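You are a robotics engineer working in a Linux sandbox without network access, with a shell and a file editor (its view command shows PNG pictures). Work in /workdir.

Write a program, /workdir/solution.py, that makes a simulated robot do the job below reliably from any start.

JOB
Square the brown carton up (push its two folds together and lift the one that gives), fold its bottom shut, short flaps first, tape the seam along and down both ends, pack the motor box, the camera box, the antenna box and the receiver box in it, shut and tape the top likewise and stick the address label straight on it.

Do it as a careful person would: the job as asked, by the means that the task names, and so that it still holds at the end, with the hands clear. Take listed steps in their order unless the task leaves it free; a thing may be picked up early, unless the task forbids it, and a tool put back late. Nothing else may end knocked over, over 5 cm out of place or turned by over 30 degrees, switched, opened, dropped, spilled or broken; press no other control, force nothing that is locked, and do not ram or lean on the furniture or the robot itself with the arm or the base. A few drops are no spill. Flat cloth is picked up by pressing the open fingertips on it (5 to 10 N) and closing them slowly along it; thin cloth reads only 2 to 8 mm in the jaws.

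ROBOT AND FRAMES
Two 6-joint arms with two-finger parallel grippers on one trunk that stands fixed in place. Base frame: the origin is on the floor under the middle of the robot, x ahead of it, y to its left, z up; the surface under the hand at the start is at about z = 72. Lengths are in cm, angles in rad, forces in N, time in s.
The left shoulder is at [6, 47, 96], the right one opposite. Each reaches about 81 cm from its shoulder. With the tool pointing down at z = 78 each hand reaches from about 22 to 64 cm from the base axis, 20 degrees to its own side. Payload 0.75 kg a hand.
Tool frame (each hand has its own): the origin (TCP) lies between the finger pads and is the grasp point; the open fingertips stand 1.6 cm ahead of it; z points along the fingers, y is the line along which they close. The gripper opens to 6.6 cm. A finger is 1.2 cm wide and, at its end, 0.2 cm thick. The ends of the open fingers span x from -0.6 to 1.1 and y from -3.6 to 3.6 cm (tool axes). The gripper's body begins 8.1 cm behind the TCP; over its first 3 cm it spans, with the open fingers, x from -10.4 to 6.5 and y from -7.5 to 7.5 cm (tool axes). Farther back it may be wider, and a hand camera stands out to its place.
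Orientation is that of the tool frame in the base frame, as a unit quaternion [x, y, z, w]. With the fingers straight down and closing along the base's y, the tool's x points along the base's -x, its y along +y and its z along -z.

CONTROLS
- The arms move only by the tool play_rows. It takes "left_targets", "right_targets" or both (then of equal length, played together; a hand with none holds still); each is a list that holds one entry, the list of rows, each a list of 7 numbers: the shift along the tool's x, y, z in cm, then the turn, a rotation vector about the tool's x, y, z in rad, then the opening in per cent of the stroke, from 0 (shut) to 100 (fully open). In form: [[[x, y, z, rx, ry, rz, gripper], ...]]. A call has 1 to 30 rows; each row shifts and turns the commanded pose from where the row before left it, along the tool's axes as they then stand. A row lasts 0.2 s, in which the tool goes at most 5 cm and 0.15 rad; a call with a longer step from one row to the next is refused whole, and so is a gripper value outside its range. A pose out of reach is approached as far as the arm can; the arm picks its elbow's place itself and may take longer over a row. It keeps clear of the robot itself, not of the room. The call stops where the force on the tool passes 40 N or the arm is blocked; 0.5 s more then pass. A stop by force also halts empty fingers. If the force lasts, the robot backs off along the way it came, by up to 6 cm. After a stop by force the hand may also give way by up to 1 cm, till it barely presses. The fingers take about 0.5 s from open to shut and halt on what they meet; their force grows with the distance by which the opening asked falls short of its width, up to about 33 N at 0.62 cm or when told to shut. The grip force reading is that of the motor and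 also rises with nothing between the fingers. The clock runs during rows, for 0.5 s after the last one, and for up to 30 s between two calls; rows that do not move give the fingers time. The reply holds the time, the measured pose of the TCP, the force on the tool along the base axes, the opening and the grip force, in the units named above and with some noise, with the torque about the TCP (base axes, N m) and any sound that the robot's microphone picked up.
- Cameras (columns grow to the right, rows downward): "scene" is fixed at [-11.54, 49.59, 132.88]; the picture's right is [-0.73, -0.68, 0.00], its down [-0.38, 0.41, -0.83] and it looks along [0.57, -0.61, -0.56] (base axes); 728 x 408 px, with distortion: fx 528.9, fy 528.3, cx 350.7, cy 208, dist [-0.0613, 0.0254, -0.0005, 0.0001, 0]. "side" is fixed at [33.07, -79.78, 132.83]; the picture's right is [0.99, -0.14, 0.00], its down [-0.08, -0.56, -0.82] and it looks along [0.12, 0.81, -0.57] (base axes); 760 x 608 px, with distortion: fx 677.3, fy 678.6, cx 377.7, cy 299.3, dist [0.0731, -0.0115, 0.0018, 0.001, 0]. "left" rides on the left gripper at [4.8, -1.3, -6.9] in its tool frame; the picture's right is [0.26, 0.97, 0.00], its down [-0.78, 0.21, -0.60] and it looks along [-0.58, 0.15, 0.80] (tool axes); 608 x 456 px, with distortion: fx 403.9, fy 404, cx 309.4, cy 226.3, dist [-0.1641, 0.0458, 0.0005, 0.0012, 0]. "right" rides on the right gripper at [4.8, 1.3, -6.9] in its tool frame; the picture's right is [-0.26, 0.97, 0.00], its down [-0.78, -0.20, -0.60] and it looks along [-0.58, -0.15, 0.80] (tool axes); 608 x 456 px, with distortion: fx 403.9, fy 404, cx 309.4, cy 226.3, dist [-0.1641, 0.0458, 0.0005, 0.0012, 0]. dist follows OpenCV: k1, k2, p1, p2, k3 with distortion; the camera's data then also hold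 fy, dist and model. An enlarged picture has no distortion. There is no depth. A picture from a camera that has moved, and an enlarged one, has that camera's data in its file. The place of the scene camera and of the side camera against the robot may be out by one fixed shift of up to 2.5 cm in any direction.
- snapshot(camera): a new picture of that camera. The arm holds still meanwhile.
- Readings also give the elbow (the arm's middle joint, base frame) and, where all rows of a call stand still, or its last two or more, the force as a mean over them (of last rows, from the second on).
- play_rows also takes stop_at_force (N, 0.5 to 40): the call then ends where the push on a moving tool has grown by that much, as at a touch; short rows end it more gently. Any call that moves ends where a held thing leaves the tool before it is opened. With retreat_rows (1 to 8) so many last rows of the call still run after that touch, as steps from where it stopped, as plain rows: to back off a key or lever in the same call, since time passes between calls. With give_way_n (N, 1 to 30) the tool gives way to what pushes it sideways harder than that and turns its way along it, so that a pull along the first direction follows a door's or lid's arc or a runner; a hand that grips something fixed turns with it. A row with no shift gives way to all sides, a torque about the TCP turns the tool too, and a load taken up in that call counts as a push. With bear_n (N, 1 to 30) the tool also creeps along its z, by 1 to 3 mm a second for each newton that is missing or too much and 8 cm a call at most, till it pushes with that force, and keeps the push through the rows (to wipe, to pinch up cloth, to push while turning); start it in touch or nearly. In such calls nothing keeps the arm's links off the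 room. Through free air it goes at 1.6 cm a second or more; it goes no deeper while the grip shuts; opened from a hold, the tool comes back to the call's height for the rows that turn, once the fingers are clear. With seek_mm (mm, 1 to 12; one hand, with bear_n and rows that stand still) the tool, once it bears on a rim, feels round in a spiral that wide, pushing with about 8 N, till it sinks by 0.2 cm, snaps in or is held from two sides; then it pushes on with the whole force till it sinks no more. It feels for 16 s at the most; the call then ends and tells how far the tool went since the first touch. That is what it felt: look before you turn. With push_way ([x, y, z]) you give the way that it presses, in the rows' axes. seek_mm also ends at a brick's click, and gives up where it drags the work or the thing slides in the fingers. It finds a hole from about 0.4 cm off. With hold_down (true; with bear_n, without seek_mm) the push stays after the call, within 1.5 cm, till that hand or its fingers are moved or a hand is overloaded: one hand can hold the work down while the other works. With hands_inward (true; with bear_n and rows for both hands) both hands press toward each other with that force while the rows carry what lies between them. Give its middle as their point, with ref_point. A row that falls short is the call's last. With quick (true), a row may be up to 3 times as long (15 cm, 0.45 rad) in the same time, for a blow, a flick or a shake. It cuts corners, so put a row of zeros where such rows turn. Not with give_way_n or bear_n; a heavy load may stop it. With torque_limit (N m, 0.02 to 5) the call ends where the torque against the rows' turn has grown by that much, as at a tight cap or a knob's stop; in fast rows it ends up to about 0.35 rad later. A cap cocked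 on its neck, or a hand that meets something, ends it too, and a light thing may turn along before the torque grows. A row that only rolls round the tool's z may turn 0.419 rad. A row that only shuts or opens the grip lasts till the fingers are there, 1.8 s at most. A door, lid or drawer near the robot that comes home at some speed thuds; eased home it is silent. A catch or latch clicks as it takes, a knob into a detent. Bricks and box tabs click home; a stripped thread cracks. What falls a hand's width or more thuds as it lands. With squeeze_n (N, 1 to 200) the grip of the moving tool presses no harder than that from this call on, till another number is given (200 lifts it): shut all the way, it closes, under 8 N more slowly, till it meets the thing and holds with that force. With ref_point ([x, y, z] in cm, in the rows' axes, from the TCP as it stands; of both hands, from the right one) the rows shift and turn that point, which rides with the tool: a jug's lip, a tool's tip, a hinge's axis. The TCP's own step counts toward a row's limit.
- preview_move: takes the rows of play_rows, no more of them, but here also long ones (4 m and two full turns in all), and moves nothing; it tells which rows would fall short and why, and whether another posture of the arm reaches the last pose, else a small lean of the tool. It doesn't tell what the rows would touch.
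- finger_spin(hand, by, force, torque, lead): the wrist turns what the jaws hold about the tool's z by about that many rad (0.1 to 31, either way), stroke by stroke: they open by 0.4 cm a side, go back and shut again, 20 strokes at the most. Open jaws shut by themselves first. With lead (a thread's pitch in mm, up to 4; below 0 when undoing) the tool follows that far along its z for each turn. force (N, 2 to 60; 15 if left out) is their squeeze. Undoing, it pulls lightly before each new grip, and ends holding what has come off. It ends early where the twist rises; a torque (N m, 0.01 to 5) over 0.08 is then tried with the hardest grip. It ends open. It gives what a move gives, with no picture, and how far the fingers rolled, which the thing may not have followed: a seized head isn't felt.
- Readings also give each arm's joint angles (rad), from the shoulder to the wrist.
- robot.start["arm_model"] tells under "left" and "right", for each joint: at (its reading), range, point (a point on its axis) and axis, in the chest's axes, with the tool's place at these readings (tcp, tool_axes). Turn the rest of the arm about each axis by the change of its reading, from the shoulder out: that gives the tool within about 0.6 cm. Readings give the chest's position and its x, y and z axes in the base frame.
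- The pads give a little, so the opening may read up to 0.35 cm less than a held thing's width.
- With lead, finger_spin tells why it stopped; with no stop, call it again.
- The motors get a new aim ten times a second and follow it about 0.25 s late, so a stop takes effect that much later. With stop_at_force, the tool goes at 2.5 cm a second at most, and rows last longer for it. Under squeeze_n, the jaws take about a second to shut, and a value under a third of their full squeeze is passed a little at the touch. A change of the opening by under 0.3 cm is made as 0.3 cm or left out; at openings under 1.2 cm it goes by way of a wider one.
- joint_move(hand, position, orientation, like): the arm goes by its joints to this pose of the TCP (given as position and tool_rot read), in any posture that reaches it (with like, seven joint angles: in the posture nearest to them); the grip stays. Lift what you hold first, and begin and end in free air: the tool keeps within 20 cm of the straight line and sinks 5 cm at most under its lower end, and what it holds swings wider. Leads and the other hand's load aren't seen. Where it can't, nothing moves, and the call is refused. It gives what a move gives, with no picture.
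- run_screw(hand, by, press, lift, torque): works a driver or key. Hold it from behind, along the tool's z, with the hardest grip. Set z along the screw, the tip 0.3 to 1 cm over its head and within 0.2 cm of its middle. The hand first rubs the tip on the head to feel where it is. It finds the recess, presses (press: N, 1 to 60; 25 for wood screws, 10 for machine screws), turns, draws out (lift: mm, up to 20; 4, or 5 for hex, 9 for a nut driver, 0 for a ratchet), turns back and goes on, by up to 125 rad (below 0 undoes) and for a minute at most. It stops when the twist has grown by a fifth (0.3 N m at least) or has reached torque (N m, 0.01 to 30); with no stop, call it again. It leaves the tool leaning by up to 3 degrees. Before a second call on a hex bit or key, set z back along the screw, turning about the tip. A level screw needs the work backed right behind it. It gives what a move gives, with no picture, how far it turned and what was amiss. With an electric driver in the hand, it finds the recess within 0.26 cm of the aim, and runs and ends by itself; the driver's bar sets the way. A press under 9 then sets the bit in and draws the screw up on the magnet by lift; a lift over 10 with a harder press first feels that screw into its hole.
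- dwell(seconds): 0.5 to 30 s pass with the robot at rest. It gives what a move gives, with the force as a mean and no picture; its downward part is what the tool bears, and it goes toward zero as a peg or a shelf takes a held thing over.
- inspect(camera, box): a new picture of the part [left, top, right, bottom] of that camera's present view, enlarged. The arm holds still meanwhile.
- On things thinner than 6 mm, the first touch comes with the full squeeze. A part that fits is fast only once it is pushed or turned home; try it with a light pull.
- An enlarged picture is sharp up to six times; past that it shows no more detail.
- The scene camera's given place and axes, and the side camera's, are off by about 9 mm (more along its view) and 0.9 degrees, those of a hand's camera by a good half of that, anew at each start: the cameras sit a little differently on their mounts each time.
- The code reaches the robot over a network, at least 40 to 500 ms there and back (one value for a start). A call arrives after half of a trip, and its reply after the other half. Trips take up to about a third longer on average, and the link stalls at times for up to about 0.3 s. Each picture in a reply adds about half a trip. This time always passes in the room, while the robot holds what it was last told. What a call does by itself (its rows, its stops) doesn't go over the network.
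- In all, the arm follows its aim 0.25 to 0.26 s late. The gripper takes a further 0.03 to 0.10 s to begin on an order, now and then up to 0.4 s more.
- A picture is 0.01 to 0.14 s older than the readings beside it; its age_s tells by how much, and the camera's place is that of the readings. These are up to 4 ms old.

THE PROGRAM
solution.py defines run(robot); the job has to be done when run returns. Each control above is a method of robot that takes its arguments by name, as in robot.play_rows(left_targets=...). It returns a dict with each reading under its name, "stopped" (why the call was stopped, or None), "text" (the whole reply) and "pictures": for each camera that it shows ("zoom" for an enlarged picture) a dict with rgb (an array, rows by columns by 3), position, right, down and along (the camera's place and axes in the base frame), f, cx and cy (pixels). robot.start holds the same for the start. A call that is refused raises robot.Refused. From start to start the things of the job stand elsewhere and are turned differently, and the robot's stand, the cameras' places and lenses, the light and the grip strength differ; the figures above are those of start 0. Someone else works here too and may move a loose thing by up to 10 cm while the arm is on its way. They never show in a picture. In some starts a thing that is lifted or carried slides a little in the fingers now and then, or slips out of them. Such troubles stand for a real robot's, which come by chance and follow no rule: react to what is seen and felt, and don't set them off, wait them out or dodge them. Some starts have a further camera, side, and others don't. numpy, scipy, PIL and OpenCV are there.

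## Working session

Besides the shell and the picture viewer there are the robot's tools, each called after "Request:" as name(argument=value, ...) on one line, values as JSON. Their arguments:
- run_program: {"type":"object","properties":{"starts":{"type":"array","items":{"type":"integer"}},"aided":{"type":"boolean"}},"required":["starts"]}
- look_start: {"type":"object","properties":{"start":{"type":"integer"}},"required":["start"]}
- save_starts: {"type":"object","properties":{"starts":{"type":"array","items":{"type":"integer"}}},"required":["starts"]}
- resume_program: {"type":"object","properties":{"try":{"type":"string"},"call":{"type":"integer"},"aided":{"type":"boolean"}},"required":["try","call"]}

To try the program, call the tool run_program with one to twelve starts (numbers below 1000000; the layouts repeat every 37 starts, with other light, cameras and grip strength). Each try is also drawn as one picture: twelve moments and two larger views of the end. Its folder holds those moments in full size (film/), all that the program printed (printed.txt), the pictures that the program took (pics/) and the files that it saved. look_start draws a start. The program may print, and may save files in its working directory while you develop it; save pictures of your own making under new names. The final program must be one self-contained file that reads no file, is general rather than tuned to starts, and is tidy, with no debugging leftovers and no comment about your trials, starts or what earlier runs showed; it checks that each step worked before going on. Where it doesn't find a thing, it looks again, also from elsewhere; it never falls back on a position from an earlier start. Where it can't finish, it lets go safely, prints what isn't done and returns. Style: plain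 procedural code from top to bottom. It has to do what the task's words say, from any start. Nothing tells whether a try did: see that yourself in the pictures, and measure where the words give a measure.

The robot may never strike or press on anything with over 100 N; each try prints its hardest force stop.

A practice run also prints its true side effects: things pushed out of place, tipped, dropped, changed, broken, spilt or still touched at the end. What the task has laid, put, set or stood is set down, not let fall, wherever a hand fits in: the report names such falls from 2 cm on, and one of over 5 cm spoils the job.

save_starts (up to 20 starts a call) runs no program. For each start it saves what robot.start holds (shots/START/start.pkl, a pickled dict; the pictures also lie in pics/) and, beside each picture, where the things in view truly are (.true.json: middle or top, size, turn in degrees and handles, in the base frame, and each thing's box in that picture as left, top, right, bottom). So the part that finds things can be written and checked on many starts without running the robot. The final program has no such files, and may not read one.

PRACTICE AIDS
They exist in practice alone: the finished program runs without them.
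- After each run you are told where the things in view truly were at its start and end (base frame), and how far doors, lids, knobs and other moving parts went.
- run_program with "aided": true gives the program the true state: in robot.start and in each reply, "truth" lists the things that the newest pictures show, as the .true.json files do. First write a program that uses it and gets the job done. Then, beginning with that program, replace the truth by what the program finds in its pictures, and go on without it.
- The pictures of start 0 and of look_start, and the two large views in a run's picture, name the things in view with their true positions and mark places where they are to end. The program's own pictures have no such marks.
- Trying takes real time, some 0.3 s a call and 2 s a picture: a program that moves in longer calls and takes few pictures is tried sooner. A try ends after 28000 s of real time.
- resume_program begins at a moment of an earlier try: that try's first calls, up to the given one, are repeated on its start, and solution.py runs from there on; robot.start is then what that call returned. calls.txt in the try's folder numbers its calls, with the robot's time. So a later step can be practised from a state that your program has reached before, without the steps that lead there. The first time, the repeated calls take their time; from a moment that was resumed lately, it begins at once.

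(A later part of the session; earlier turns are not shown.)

```bash
cd /workdir && for i in 19 20 23 24 25 26; do echo "#### e$i"; cat dev/e$i.py; done; cat runs/037_start18/printed.txt | cut -c1-220 | head -70
```

```text
#### e19
def main(robot):
    restore(robot,'028_start18/ck_stood.pkl')
    M,u,v=standing()
    def at(th,r,gap=0,t=None):
        out={}; x=np.radians(th); a=np.radians(20+0.42*th if t is None else t)
        for h in HANDS:
            s=SIDE[h]; f=Z*np.cos(x)-s*u*np.sin(x); n=s*u*np.cos(x)+Z*np.sin(x)
            R=frame(-s*u*np.cos(a)-Z*np.sin(a),-s*v)
            out[h]=(tipgo(M+s*11.2*u+5.25*Z+r*f+(0.2+gap)*n,R),R,0)
        return out
    rr=lambda th: np.interp(th,[0,90,135],[4.5,4.5,3])
    jmove(at(0,4.5,3),learn=True); both([at(0,4.5,1)],learn=True); settle(*HANDS); show('pre')
    last=0
    for th,back in ((20,0),(45,0),(70,0),(92,20),(115,40),(135,40)):
        both([at(x,rr(x)) for x in np.linspace(last,th,6)[1:]],v=1,w=0.1); show('at%d'%th); look()
        both([at(x,rr(x),0.5) for x in np.linspace(th,back,6)[1:]],v=1.5); look(); last=back
    both([at(40,4.5,4),at(20,8,8)]); look()
    checkpoint('shorts')
#### e20
def main(robot):
    restore(robot,'029_start18/ck_shorts.pkl')
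    C=S['pics']['side']['position']; P=A(32,4,114); ray=unit(P-C); zt=unit(np.cross(ray,Z)); zt=zt*np.sign(zt[1])
    jmove({'left':(A(50,40,100),frame(A(1,0,-1),(0,1,0)),0)}); shift('right',10*Z)
    ims=[]
    for y,g in ((ray*1,100),(np.cross(zt,ray),100),(np.cross(zt,ray),0)):
        R=max((frame(zt,s*y) for s in (1,-1)),key=lambda R:margin(ik('right',P,R)))
        jmove({'right':(P,R,g)},learn=True); settle('right'); p,R=pose('right'); pic=zoom('side',p-9*R[:,2],19)
        k=0 if abs(R[:,0]@ray)<0.5 else 1
        im=ortho(pic,p-14*R[:,k]+3*R[:,2],R[:,k],-R[:,2],28,28,20); im=(255*(im/255.)**0.55).astype('u1')
        for i in range(0,29,2):
            cv2.line(im,(i*20,0),(i*20,8),(255,255,0)); cv2.putText(im,str(i-14),(i*20-6,20),0,0.35,(255,255,0))
            cv2.line(im,(0,i*20+20),(8,i*20+20),(255,255,0)); cv2.putText(im,str(2-i),(10,i*20+24),0,0.35,(255,255,0))
            for j in range(1,28,2): cv2.circle(im,(i*20,j*20),1,(0,255,0),-1)
        ims.append(im[...,::-1])
    cv2.imwrite('grip.png',np.hstack(ims))
    M,u,v=standing(); shift('right',A(0,-25,0))
    def at(th,r=5,gap=0,up=0):
        out={}; x=np.radians(th); a=np.radians(45)
        for h in HANDS:
            s=SIDE[h]; f=Z*np.cos(x)-s*v*np.sin(x); n=s*v*np.cos(x)+Z*np.sin(x)
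            R=frame(-s*u*np.cos(a)-Z*np.sin(a),s*v)
            out[h]=(tipgo(M+s*7.65*v+5.55*Z+r*f+(0.25+gap)*n+up*Z,R),R,0)
        return out
    jmove(at(0,5.5,3,6),learn=True); both([at(0,5.5,1.5)],learn=True); settle(*HANDS); show('pre'); look()
    last=-10
    for th in (15,30,45,70,90):
        both([at(x,5.5) for x in np.linspace(last,th,4)[1:]],v=0.7,w=0.1); show('at%d'%th); look(); last=th
        if S['r']['stopped']: break
    checkpoint('longs')
#### e23
def main(robot):
    restore(robot,'033_start18/ck_held.pkl')
    M,u,v=standing(); F0={h:np.zeros(3) for h in HANDS}
    shift('right',8*u+5*Z); go('left',pose('left')[0]+3*Z,F=F0,v=1); shift('left',8*Z-4*v); look()
    M,u,v=standing(); top=M+5.75*Z; t=np.radians(26); R=frame(v*np.cos(t)-Z*np.sin(t),u)
    if R[2,0]<0: R=frame(R[:,2],-u)
    at=lambda a,z:(tipgo(top+2*u+a*v+(z+0.35)*Z,R),R,0)
    jmove({'left':at(4,9)},learn=True); settle('left'); snap('left')
    move({'left':[at(4,5),at(3.3,2.5)]},v=1); show('half','left'); look()
    move({'left':[at(2.7,0)]},v=0.7,F={'left':-8*Z}); show('down','left'); look(); snap('left')
    checkpoint('rail')
    gu=rot(Z,5)@A(1,0,0); gv=np.cross(Z,gu); c=A(43.9,-42.8,0)
    R=frame(-Z,gv); H=c-9.4*gu-1.6*gv
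    jmove({'right':(H+90*Z,R,60)}); go('right',H+77*Z,R,60,learn=True); settle('right'); go('right',H+74.9*Z,R,60,learn=True); settle('right')
    hold('right',0,5)
    piv=H+24.8*gu+72.5*Z; d=H+74.9*Z-piv
    move({'right':[(piv+rot(gv,a)@d,None,None) for a in np.linspace(0,80,9)[1:]]},v=1.5); shift('right',5*Z,v=1)
    go('right',[40,-40,108],frame(-Z,(0,1,0)),v=2); R=frame(-Z,(0,1,0))
    go('right',None,rot(A(0,1,0),-18)@R,w=0.06); go('right',None,R,w=0.06); look(); gun(); show('hang')
    checkpoint('hang')
#### e24
def main(robot):
    restore(robot,'034_start18/ck_hang.pkl')
    M,u,v=standing(); top=M+5.7*Z; F0={h:np.zeros(3) for h in HANDS}
    settle('right'); show('settled','right')
    G=lambda a,z,lean,b=0:gunpose(top+a*u+b*v+(z+1.2)*Z,u,lean)
    def see(tag,a):
        show(tag,'right'); say(); zoom('side',top+a*u,12); angles(); gun(); news()
    move({'right':[G(22,6,20)]}); move({'right':[G(14,4,25,7.5),G(-4,3,35,7.5),G(-14,2,40,7),G(-14,1.5,36),G(-11,1,27)]},learn=True,w=0.07); settle('right'); see('above',-8)
    checkpoint('above')
    move({'right':[G(-11,0,26)]},v=0.5,F={'right':-4*Z}); see('down',-8)
    move({'right':[G(-9.5,0,24)]},v=0.5); see('roll',-8)
    move({'right':[G(-8.5,0,22)]},v=0.5); see('roll',-8)
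    checkpoint('rolled')
    go('right',None,None,F={'right':-8*Z}); shift('left',2*Z,F={'left':0*Z},v=1); shift('left',-8*v+2*Z); see('left off',-5)
    move({'right':[G(2,0,12)]},v=0.7); see('roll',0)
    move({'right':[G(10,0,12)]},v=0.7); see('roll',0)
    checkpoint('end')
#### e25
def main(robot):
    restore(robot,'035_start18/ck_end.pkl')
    M,u,v=standing(); top=M+5.6*Z; F0={h:np.zeros(3) for h in HANDS}
    def G(a,z,lean): return gunpose(top+a*u+z*Z,u,lean)
    def see(tag,cam='scene'):
        show(tag,'right'); say(); zoom(cam,top+11*u,14); angles(); gun(); news()
    R=frame(0.5*v+0.4*u-Z,S['cmd']['left'][1][:,1]); tip=top-3*u-5.5*v
    move({'left':[(S['cmd']['left'][0]+4*Z-3*u,None,None),(tipgo(tip+2*Z,R),R,0)]},learn=True); go('left',tipgo(tip,R),v=0.6,F={'left':-10*Z}); show('press','left')
    for ph in (30,60,90):
        x=np.radians(ph); n=np.sin(x)*u+np.cos(x)*Z
        move({'right':[G(11.3+1.2*np.sin(x),1.2*np.cos(x),12+0.6*ph)]},v=0.7,w=0.05,F={'right':-6*n}); see('ph%d'%ph)
    for z in (-2.5,-5):
        move({'right':[G(12.5,z,66)]},v=0.5); see('z')
    checkpoint('tab')
    for lean in (45,35,25):
        a=np.radians(90-lean); out=max(0,-1.15*np.cos(a)+2.6*np.sin(a)-1.2)
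        move({'right':[G(12.5+out,-5,lean)]},v=0.7,w=0.04,F={'right':-4*u}); see('lean%d'%lean)
    move({'right':[G(17,-5,30)]},v=0.7,F={'right':0*u}); see('off')
    move({'right':[G(24,0,30)]},v=1); see('off')
    checkpoint('cut')
#### e26
def main(robot):
    restore(robot,'036_start18/ck_cut.pkl'); S['at']={'right':ROLLER}
    M,u,v=standing(); top=M+5.5*Z; F0={h:np.zeros(3) for h in HANDS}
    def G(a,z,lean): return gunpose(top+a*u+z*Z,u,lean)
    def see(tag,cam='scene'):
        say(); zoom(cam,top+(11 if cam=='scene' else 0)*u,14); P,l=roller_truth(u); d=P-top; print(tag,'roller u %.2f v %.2f z %.2f lean %.0f'%(d@u,d@v,d[2],l),S['T']['brown carton']['centre'],A(S['r']['right_contact_force']).round(),S['r']['right_width'])
    move({'right':[G(15,4,30),G(2,3,22)]},learn=True); see('above','side')
    move({'right':[G(2,1.2,22)]},v=0.4,F={'right':-7*Z}); see('down','side')
    for a in (5,8,11.3): move({'right':[G(a,1.2,22+a)]},v=0.7); see('roll','side')
    for ph in (45,90):
        x=np.radians(ph); n=np.sin(x)*u+np.cos(x)*Z
        move({'right':[G(11.3+1.2*np.sin(x),1.2*np.cos(x),33+0.37*ph)]},v=0.7,w=0.05,F={'right':-6*n}); see('ph%d'%ph)
    for z in (-1.5,-3,-4.5,-6):
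        move({'right':[G(12.5,z,66)]},v=0.5); see('z')
    checkpoint('tab')
    for lean in (50,40,30,20):
        a=np.radians(90-lean); out=max(0,-1.15*np.cos(a)+2.6*np.sin(a)-1.2)
        move({'right':[G(12.5+out,-6,lean)]},v=0.7,w=0.04,F={'right':-3*u}); see('lean%d'%lean)
    for a in (15,17,19,21,23): move({'right':[G(a,-6,30)]},v=0.7,F={'right':0*u}); see('off')
    checkpoint('cut')
above roller u 3.33 v 0.08 z 2.94 lean 19 [33.4, -10.0, 84.6] [-11.  -6. -16.] 2.24
    heard: rip
down roller u 3.94 v 0.32 z 1.04 lean 18 [33.4, -10.0, 84.6] [ 9.  4. 14.] 2.24
    heard: rip
roll roller u 5.99 v 0.46 z 1.04 lean 26 [33.4, -10.0, 84.6] [8. 5. 9.] 2.18
    heard: rip
roll roller u 8.72 v 0.48 z 1.10 lean 30 [33.4, -10.0, 84.6] [8. 4. 8.] 2.18
roll roller u 13.68 v 0.59 z -0.28 lean 30 [33.4, -10.0, 84.6] [10.  2.  2.] 2.18
ph45 roller u 12.72 v -0.65 z 0.50 lean 49 [33.4, -10.0, 84.6] [ 8. -2.  0.] 2.18
ph90 roller u 12.34 v -0.07 z 0.33 lean 66 [33.4, -10.0, 84.6] [ 4. -1. -0.] 2.22
z roller u 12.54 v -0.40 z -1.82 lean 64 [33.4, -10.0, 84.6] [ 2. -5.  0.] 2.24
z roller u 12.49 v -0.16 z -3.31 lean 64 [33.4, -10.0, 84.6] [ 0. -1.  2.] 2.24
z roller u 12.49 v -0.16 z -4.81 lean 64 [33.4, -10.0, 84.6] [-0. -2.  1.] 2.24
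z roller u 12.50 v -0.31 z -6.42 lean 64 [33.4, -10.0, 84.6] [ 1. -2.  2.] 2.24
CHECKPOINT tab 335.8
lean50 roller u 12.95 v 0.03 z -5.74 lean 48 [33.4, -10.0, 84.6] [-2. -2. -9.] 2.24
lean40 roller u 12.70 v -0.48 z -5.86 lean 38 [33.4, -10.0, 84.6] [-9. -1. -8.] 2.24
lean30 roller u 13.68 v -0.39 z -5.93 lean 27 [33.4, -10.0, 84.6] [-9. -4. -9.] 2.27
lean20 roller u 15.19 v 0.04 z -5.62 lean 15 [33.6, -9.9, 84.6] [-9. -9. -2.] 2.31
off roller u 17.67 v -0.05 z -6.91 lean 24 [33.6, -9.9, 84.6] [9. 3. 1.] 2.3
    heard: snap
off roller u 19.80 v -0.03 z -6.81 lean 24 [33.6, -9.9, 84.6] [ 8.  2. -0.] 2.3
off roller u 21.99 v -0.08 z -6.92 lean 23 [33.6, -9.9, 84.6] [8. 1. 2.] 2.3
off roller u 24.02 v -0.23 z -6.92 lean 23 [33.6, -9.9, 84.6] [ 8. -1.  1.] 2.3
off roller u 25.93 v -0.07 z -7.02 lean 23 [33.6, -9.9, 84.6] [ 7. -2.  0.] 2.3
CHECKPOINT cut 359.3
```

```bash
cd /workdir && ls && ls src dev && wc -l src/*.py && cat src/1_core.py
```

```text
bak
dev
pics
runs
shots
solution.py
src
start0
v
dev:
b
ba.py
ba2.py
ba3.py
base.py
camfit.py
design.py
e1.py
e10.py
e11.py
e12.py
e13.py
e14.py
e15.py
e16.py
e17.py
e18.py
e19.py
e2.py
e20.py
e21.py
e22.py
e23.py
e24.py
e25.py
e26.py
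e27.py
e28.py
e29.py
e3.py
e30.py
e31.py
e32.py
e33.py
e34.py
e35.py
e36.py
e37.py
e4.py
e5.py
e6.py
e7.py
e8.py
e9.py
geo.py
harness.py
kp.py
lay.py
ld.py
lib0.py
lib1.py
m1.py
m2.py
m3.py
m4.py
mk
mock.py
mont.py
plot.py
sv.py
t1.py
t10.py
t2.py
t3.py
t4.py
t5.py
t6.py
t7.py
t8.py
t9.py
views.py
vw.py

src:
1_core.py
2_sight.py
3_things.py
4_find.py
5_boxes.py
6_square.py
  498 src/1_core.py
  248 src/2_sight.py
  152 src/3_things.py
   70 src/4_find.py
  134 src/5_boxes.py
  183 src/6_square.py
 1285 total
"""Put up a flat carton, tape its bottom, pack four boxes, tape its top and label it.

Lengths are in cm and forces in N. A hand's pose is (place of the fingertips, tool axes as columns).
On the carton, u runs along the seam toward the right hand and v across it, away from the robot.
"""
import itertools
import re
from functools import partial

import cv2
import numpy as np
from scipy.optimize import least_squares, minimize
from scipy.spatial import cKDTree
from scipy.spatial.transform import Rotation

HANDS = ("left", "right")
OTHER = {"left": "right", "right": "left"}
SIDE = {"left": -1.0, "right": 1.0}
X, Y, Z = np.eye(3)
NONE = np.zeros(3)

TABLE = 72.0
DECK, DECK_FRONT = 83.3, 20.0
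OPEN, TIP = 6.6, 1.6
UPPER_ARM, FOREARM, HAND_LENGTH, KINK = 30.58, 30.0, 21.58, 0.1962
LOWEST = np.array([-1.5, -1.815, 0.035, -3.054, -1.833, -3.054])
HIGHEST = np.array([1.8, 1.222, 3.107, 3.054, 2.199, 3.054])
STIFFNESS = np.array([66, 250, 290, 25, 100, 5]) * 100.0
FRICTION = np.array([0.0015, 0.0115, 0.0095, 0.004, 0.005, 0.003])
FLANGE = np.array([[0.0, 0, 1], [0, 1, 0], [-1, 0, 0]])
REST = np.array([0.25, -0.35, 1.9, 0.0, 1.3, 0.25])

LINK = {}    # the robot and its last reply
ARM = {}     # for each hand: its aim, its calibration and what it holds
WORLD = {}   # for each thing: the blocks (middle, axes, half sizes) that the arms keep clear of
JOB = {}     # where the things were last seen and how far the work has got


class Trouble(Exception):
    """A step did not go as planned."""


# ---------------------------------------------------------------- geometry

def vec(*values):
    return np.array(values, float)


def unit(v):
    return v / np.linalg.norm(v)


def norm(v):
    return float(np.linalg.norm(v))


def sin(degrees):
    return np.sin(np.radians(degrees))


def cos(degrees):
    return np.cos(np.radians(degrees))


def heading(degrees):
    return vec(cos(degrees), sin(degrees), 0)


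def bearing(v):
    return float(np.degrees(np.arctan2(v[1], v[0])))


def wrap(degrees, period=360):
    return (degrees + period / 2) % period - period / 2


def turn(axis, degrees):
    return cv2.Rodrigues(unit(axis) * np.radians(degrees))[0]


def turn_of(axes):
    return Rotation.from_matrix(axes).as_rotvec()


def frame(along, closing):
    """Tool axes with the fingers pointing `along` and closing about the way of `closing`."""
    z = unit(along)
    y = unit(closing - z * (closing @ z))
    return np.column_stack([np.cross(y, z), y, z])


def block(middle, axes, size):
    return np.asarray(middle, float), axes, np.asarray(size, float) / 2


def corners(part):
    middle, axes, half = part
    return middle + (np.array(list(itertools.product((-1, 1), repeat=3))) * half) @ axes.T


def skin(low, high, step=1.3):
    """Points on the faces of an upright block."""
    lines = [np.linspace(a, b, int((b - a) / step) + 2) for a, b in zip(low, high)]
    points = np.stack(np.meshgrid(*lines), -1).reshape(-1, 3)
    return points[(np.isclose(points, low) | np.isclose(points, high)).any(1)]


def distance(points, part):
    middle, axes, half = part
    beyond = np.abs((points - middle) @ axes) - half
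    return np.linalg.norm(np.maximum(beyond, 0), axis=-1) + np.minimum(beyond.max(-1), 0)


# ---------------------------------------------------------------- the arms

def shoulder(hand):
    return vec(6, -47 * SIDE[hand], 96)


def about(axis, angle):
    return cv2.Rodrigues(axis * angle)[0]


def chain(hand, q):
    """The fingertips, the tool's axes, and a point and the axis of each joint."""
    s, base = SIDE[hand], shoulder(hand)
    waist = about(Z, s * q[0])
    elbow = base + waist @ about(Y, q[1] + KINK) @ Z * UPPER_ARM
    forearm = waist @ about(Y, q[1] + q[2] - np.pi / 2)
    wrist = elbow + FOREARM * forearm[:, 0]
    rolled = forearm @ about(X, s * q[3])
    flange = rolled @ about(Y, q[4]) @ about(X, s * q[5])
    points = np.array([base, base, elbow, wrist, wrist, wrist])
    axes = np.array([s * Z, waist[:, 1], waist[:, 1], s * forearm[:, 0], rolled[:, 1], s * flange[:, 0]])
    return wrist + HAND_LENGTH * flange[:, 0], flange @ FLANGE, points, axes


def forward(hand, q):
    return chain(hand, q)[:2]


def levers(hand, q, point=NONE):
    """How a point of the tool moves and how the tool turns with each joint."""
    tip, tool, points, axes = chain(hand, q)
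    return np.cross(axes, tip + tool @ point - points).T, axes.T


def inverse(hand, tip, tool, near=None):
    """Joint angles for a pose, or None where it lies out of reach or past a joint's limit."""
    s = SIDE[hand]
    wrist = tip - HAND_LENGTH * tool[:, 2] - shoulder(hand)
    reach, radius = norm(wrist), np.hypot(wrist[0], wrist[1])
    if not 10 < reach < UPPER_ARM + FOREARM - 0.4:
        return None
    waist = np.arctan2(wrist[1], wrist[0])
    lift = np.arctan2(radius, wrist[2]) - np.arccos((UPPER_ARM**2 + reach**2 - FOREARM**2) / (2 * UPPER_ARM * reach))
    dip = np.arctan2(UPPER_ARM * np.cos(lift) - wrist[2], radius - UPPER_ARM * np.sin(lift))
    m = (about(Z, waist) @ about(Y, dip)).T @ tool @ FLANGE.T
    q = vec(s * waist, lift - KINK, dip - lift + KINK + np.pi / 2, s * np.arctan2(m[1, 0], -m[2, 0]),
            np.arccos(np.clip(m[0, 0], -1, 1)), s * np.arctan2(m[0, 1], m[0, 2]))
    jumps = near is not None and np.abs(q - near).max() > 1.2
    return None if jumps or (q < LOWEST + 0.05).any() or (q > HIGHEST - 0.05).any() else q


def ease(hand, q):
    """How far a posture stays from the limits of reach, of the joints and of a straight wrist."""
    stretch = UPPER_ARM + FOREARM - norm(chain(hand, q)[2][3] - shoulder(hand))
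    return min((q - LOWEST).min(), (HIGHEST - q).min(), q[4] - 0.1, stretch / 10)


def effort(q0, q1):
    return norm((q1 - q0) * (1, 1, 1, 0.4, 0.4, 0.25))


def read_pose(hand):
    reply = LINK["reply"]
    tool = Rotation.from_quat(reply[hand + "_tool_rot"]).as_matrix()
    return np.array(reply[hand + "_position"]) + TIP * tool[:, 2], tool


def read_joints(hand):
    return np.array(LINK["reply"][hand + "_joint angles"])[[0, 1, 3, 4, 5, 6]]


def joints(hand):
    return read_joints(hand) + ARM[hand]["offset"]


def pose(hand):
    return forward(hand, joints(hand))


def aim(hand):
    return forward(hand, ARM[hand]["q"])


def width(hand):
    return LINK["reply"][hand + "_width"]


def lag(hand):
    return ARM[hand]["q"] - joints(hand)


def connect(robot):
    LINK.update(robot=robot, reply=robot.start, heard=[])
    WORLD["table"] = [block((0, 0, TABLE - 20), np.eye(3), (400, 400, 40))]
    WORLD["deck"] = [block((DECK_FRONT - 25, 0, DECK - 10), np.eye(3), (50, 130, 20))]
    for hand in HANDS:
        ARM[hand] = dict(offset=np.zeros(6), mount=np.zeros(6), bias=np.zeros(6), friction=FRICTION.copy(), trails=[],
                         opening=min(width(hand), OPEN), load=None, point=NONE)
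        anchor(hand)


def anchor(hand):
    """After a stop the robot takes the measured pose for its aim; follow suit."""
    ARM[hand].update(sent=read_pose(hand), q=joints(hand), way=np.zeros(6), trim=np.zeros(6), push=NONE)


# ---------------------------------------------------------------- keeping clear

def hand_shape(hand, opening):
    """The convex parts of a hand as points in the tool's axes, from the fingertips."""
    fingers = [np.array([(x * min(0.55 + 0.33 * d, 2.9), s * (opening / 2 + y), -d)
                         for d in np.arange(0, 9.4, 0.77) for x in (-1, 0, 1) for y in (0.05 * d, min(0.2 + 0.4 * d, 2.55))])
               for s in (-1, 1)]
    lens = 1.3 * SIDE[hand]
    return fingers + [skin((-2, -7.5, -11.9), (2, 7.5, -9.3), 1.6), skin((3.5, lens - 1.2, -10.6), (6.5, lens + 1.2, -8.9)),
                      skin((-12, -2.3, -15.6), (-6.5, 2.3, -10.9), 1.9), skin((-4.3, -3, -23), (2, 3, -11), 2.5)]


SHAPES = {}
LIMB = skin((-2.5, -2.8, -3), (2.5, 2.8, 30), 3)


def body(hand, q, opening):
    """The convex parts of an arm, with what it holds, as points in the base frame."""
    key = hand, round(opening * 4) / 4
    if key not in SHAPES:
        SHAPES[key] = hand_shape(*key)
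    tip, tool, points, axes = chain(hand, q)
    load = ARM[hand]["load"]
    parts = [tip + part @ tool.T for part in SHAPES[key]] + [points[2] + LIMB @ frame(points[3] - points[2], axes[1]).T]
    return parts if load is None else parts + [tip + load @ tool.T]


def gap(points, but=()):
    """The least distance from points to the table, the robot's deck and the things, but for those named."""
    parts = [part for name, parts in WORLD.items() if name not in but for part in parts]
    return min(distance(points, part).min() for part in parts)


def room(hand, q, opening, but=()):
    return gap(np.vstack(body(hand, q, opening)), but)


def above(tip, tool, rise):
    """A pose on the way out from a pose: half upward, half backward."""
    return tip + rise * unit(Z - tool[:, 2]), tool


def clearance(hand, poses, opening, but):
    """The least room that a hand has in some poses; far below zero where it cannot take one of them."""
    qs = [inverse(hand, tip, tool) for tip, tool in poses]
    if any(q is None or ease(hand, q) < 0.06 for q in qs) or np.abs(np.diff(qs, axis=0)).max(initial=0) > 1:
        return -99.0
    if min(part[:, 2].min() for part in body(hand, qs[0], opening)[2:]) < TABLE + 0.7:
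        return -99.0
    return min(room(hand, q, opening, (*but, "table")) for q in qs)


def apart(qs, openings):
    left, right = (np.vstack(body(hand, qs[hand], openings[hand])) for hand in HANDS)
    return min(cKDTree(left).query(right, distance_upper_bound=9)[0].min(), 9)


def between(hand, q0, q1, step=4.4, swing=0.13):
    """Postures on the way from q0 to q1, with no more than one row between any two."""
    count = 1
    while True:
        qs = [q0 + (q1 - q0) * k / count for k in range(count + 1)]
        poses = [forward(hand, q) for q in qs]
        worst = max(max(norm(a[0] - b[0]) / step, norm(a[1] - b[1]) / 1.414 / swing) for a, b in zip(poses, poses[1:]))
        if worst <= 1:
            return qs[1:]
        count = int(count * worst) + 1


def detours(hand, q):
    """Postures that lie above a posture, or back from it."""
    tip, tool = forward(hand, q)
    home = unit((shoulder(hand) - tip) * (1, 1, 0))
    shifts = [7 * Z, 5 * Z - 6 * tool[:, 2], 14 * Z, 12 * Z + 10 * home, 22 * Z + 8 * home]
    found = [inverse(hand, tip + shift, tool, q) for shift in shifts]
    return [q] + [other for other in found if other is not None]


def route(hand, goal, opening, around=None):
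    """A free way from the present aim to a posture; `around` is where the other arm stands, if it counts."""
    start, other = ARM[hand]["q"], OTHER[hand]
    wide = max(opening, ARM[hand]["opening"])

    def clearance(q):
        gap = 9 if around is None else apart({hand: q, other: around[0]}, {hand: wide, other: around[1]})
        return min(room(hand, q, wide), gap - 1)

    ends = [(forward(hand, q)[0], clearance(q) - 0.4) for q in (start, goal)]
    legs = {}

    def free(q):
        tip = forward(hand, q)[0]
        return clearance(q) >= min([2.2] + [gap + 0.2 * norm(tip - place) for place, gap in ends])

    def leg(a, b):
        key = a.tobytes(), b.tobytes()
        if key not in legs:
            qs = between(hand, a, b) if norm(a - b) > 1e-6 else []
            legs[key] = qs if all(free(q) for q in qs[1::2] + qs[::2]) else None
        return legs[key]

    ways = []
    for a, b in itertools.product(detours(hand, start), detours(hand, goal)):
        high = (a + b) / 2 - vec(0, 0.45, 0.1, 0, 0, 0)
        ways += [[start, a, b, goal], [start, a, high, b, goal], [start, a, REST, b, goal]]
    for way in sorted(ways, key=lambda way: sum(map(effort, way, way[1:]))):
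        if all(leg(a, b) is not None for a, b in zip(way, way[1:])):
            return [q for a, b in zip(way, way[1:]) for q in leg(a, b)] or [goal]
    return None


# ---------------------------------------------------------------- moving

def row(hand, q, opening, push):
    """The next row of play_rows, led ahead by the joints' friction and by the force that is wanted."""
    arm = ARM[hand]
    arm["way"] = np.clip(arm["way"] + (q - arm["q"]) / 0.002, -1, 1)
    lead = arm["bias"] + arm["trim"] + arm["friction"] * arm["way"] + levers(hand, q, arm["point"])[0].T @ push / STIFFNESS
    tip, tool = forward(hand, q - arm["offset"] + lead)
    was_tip, was_tool = arm["sent"]
    shift = was_tool.T @ (tip - TIP * tool[:, 2] - was_tip + TIP * was_tool[:, 2])
    swing = turn_of(was_tool.T @ tool)
    share = min(1, 4.95 / max(norm(shift), 1e-6), 0.149 / max(norm(swing), 1e-6))
    tool = was_tool @ cv2.Rodrigues(share * swing)[0]
    tip = was_tip - TIP * was_tool[:, 2] + was_tool @ shift * share + TIP * tool[:, 2]
    arm.update(q=q, opening=opening, push=push, sent=(tip, tool))
    return [float(x) for x in (*share * shift, *share * swing, np.clip(opening / OPEN, 0, 1) * 100)]


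def play(tracks):
    """Play lists of (joint angles, opening, force) for one or both hands."""
    count = max(len(track) for track in tracks.values())
    tracks = {hand: tracks.get(hand) or [(ARM[hand]["q"], ARM[hand]["opening"], ARM[hand]["push"])] for hand in HANDS}
    done = repeats = 0
    while done < count:
        steps = range(done, min(done + 30, count))
        rows = {hand + "_targets": [[row(hand, *track[min(k, len(track) - 1)]) for k in steps]] for hand, track in tracks.items()}
        reply = LINK["reply"] = LINK["robot"].play_rows(**rows)
        LINK["heard"] += [line for line in reply["text"].split("\n") if line.startswith("heard")]
        short = [hand for hand in HANDS if any(key.startswith(hand + " hand out of reach") for key in reply)]
        for hand in HANDS if reply["stopped"] else short:
            anchor(hand)
        if short:
            raise Trouble(f"the {short[0]} hand fell short of its way")
        if not reply["stopped"]:
            done += len(steps)
            continue
        carrying = any(ARM[hand]["load"] is not None and hand in reply["stopped"] for hand in HANDS)
        at = re.search(r"row (\d+)", reply["stopped"])
        repeats += 1
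        if "held thing" not in reply["stopped"] or carrying or not at or repeats > 5:
            raise Trouble(reply["stopped"])
        done += int(at[1]) - 1


def straight(hand, q, targets, counts):
    """Rows along straight lines through targets (tip, tool, opening, force), or None where one is out of reach."""
    track = []
    for (tip0, tool0, _, push0), (tip1, tool1, opening, push1), count in zip(targets, targets[1:], counts):
        swing = turn_of(tool0.T @ tool1)
        for k in np.arange(1, count + 1) / count:
            q = inverse(hand, tip0 + (tip1 - tip0) * k, tool0 @ cv2.Rodrigues(swing * k)[0], q)
            if q is None:
                return None
            track.append((q, opening, push0 + (push1 - push0) * k))
    return track


def at(tip=None, tool=None, opening=None, push=None):
    """A target; what is left out stays as it is."""
    return tip, tool, opening, push


def move(*stages, speed=3.0, swing=0.11):
    """Go straight through stages, each a target for one or both hands, at so many cm and rad a row."""
    hands = [hand for hand in HANDS if any(hand in stage for stage in stages)]
    targets = {hand: [(*aim(hand), ARM[hand]["opening"], ARM[hand]["push"])] for hand in hands}
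    counts = []
    for stage in stages:
        most = 0
        for hand in hands:
            old = targets[hand][-1]
            new = tuple(was if wanted is None else wanted for was, wanted in zip(old, stage.get(hand, at())))
            targets[hand].append(new)
            most = max(most, norm(new[0] - old[0]) / speed, norm(turn_of(old[1].T @ new[1])) / swing, norm(new[3] - old[3]) / 3)
        counts.append(int(most) + 1)
    tracks = {hand: straight(hand, ARM[hand]["q"], targets[hand], counts) for hand in hands}
    if any(track is None for track in tracks.values()):
        raise Trouble("a straight move leaves the arm's reach")
    play(tracks)


def go(hand, *target, speed=3.0, swing=0.11, **named):
    move({hand: at(*target, **named)}, speed=speed, swing=swing)


def shift(hand, by, **named):
    go(hand, aim(hand)[0] + by, **named)


def grip(hand, opening, rows=3):
    move(*[{hand: at(opening=opening)}] * rows)


def learn(hand):
    """Update the model of how far each joint trails its command, from a move in free air."""
    arm = ARM[hand]
    trail = lag(hand) + arm["bias"] + arm["friction"] * arm["way"]
    arm["trails"] = arm["trails"][-39:] + [(arm["way"].copy(), trail)]
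    ways, trails = (np.array(column) for column in zip(*arm["trails"]))
    for j in range(6):
        good = (np.abs(ways[:, j]) > 0.99) & (np.abs(trails[:, j]) < 0.06)
        terms = np.vstack([np.column_stack([np.ones(good.sum()), ways[good, j]]), 0.8 * np.eye(2)])
        bias, friction = np.linalg.lstsq(terms, np.r_[trails[good, j], 0, 0.8 * FRICTION[j]], rcond=None)[0]
        arm["bias"][j], arm["friction"][j] = bias, max(friction, 0.4 * FRICTION[j])


def travel(goals):
    """Bring hands through free air to postures; goals maps a hand to (joint angles, opening)."""
    if any(q is None for q, _ in goals.values()):
        raise Trouble("a pose is out of reach")
    now = {hand: (ARM[hand]["q"], ARM[hand]["opening"]) for hand in HANDS}
    plans = []
    if len(goals) == 2:
        ways = {hand: route(hand, *goals[hand]) for hand in HANDS}
        if all(ways.values()):
            need = min([3.5] + [apart(*({hand: end[hand][i] for hand in HANDS} for i in (0, 1))) - 0.5 for end in (now, goals)])
            openings = {hand: goals[hand][1] for hand in HANDS}
            steps = range(max(len(way) for way in ways.values()))
            if all(apart({hand: way[min(k, len(way) - 1)] for hand, way in ways.items()}, openings) >= need for k in steps):
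                plans = [ways]
    for order in itertools.permutations(goals):
        if not plans:
            places = dict(now)
            for hand in order:
                plans.append({hand: route(hand, *goals[hand], places[OTHER[hand]])})
                places[hand] = goals[hand]
            plans = plans if all(way for plan in plans for way in plan.values()) else []
    if not plans:
        raise Trouble("no free way for the arms")
    for ways in plans:
        tracks = {}
        for hand, way in ways.items():
            ARM[hand]["trim"] = np.zeros(6)
            before = way[-2] if len(way) > 1 else ARM[hand]["q"]
            tracks[hand] = [(q, goals[hand][1], NONE) for q in way[:-1] + [0.3 * before + 0.7 * way[-1], way[-1]]]
        play(tracks)
        for hand in ways:
            if norm(pose(hand)[0] - aim(hand)[0]) > 4:
                anchor(hand)
                raise Trouble(f"the {hand} hand did not get where it was sent")
            if ARM[hand]["load"] is None:
                learn(hand)


def reach(targets):
    """Travel to targets (tip, tool, opening)."""
    travel({hand: (inverse(hand, tip, tool), ARM[hand]["opening"] if opening is None else opening)
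            for hand, (tip, tool, opening, _) in targets.items()})


def settle(*hands, within=0.2):
    """In free air, trim the commands till the hands stand where they are meant to."""
    for _ in range(3):
        tracks = {}
        for hand in hands:
            arm, error = ARM[hand], lag(hand)
            reaches = levers(hand, arm["q"], arm["point"])[0]
            if norm(reaches @ error) > within or np.abs(error).max() > 0.025:
                matters = (np.linalg.norm(reaches, axis=0) * np.abs(error) > within / 3) | (np.abs(error) > 0.012)
                arm["trim"] = np.clip(arm["trim"] + 0.85 * error * matters, -0.07, 0.07)
                back = matters & (error * arm["way"] < 0)
                arm["way"] = np.where(back, 0.6 * np.sign(error), arm["way"])
                tracks[hand] = [(arm["q"], arm["opening"], arm["push"])]
        if not tracks:
            return
        play(tracks)
```

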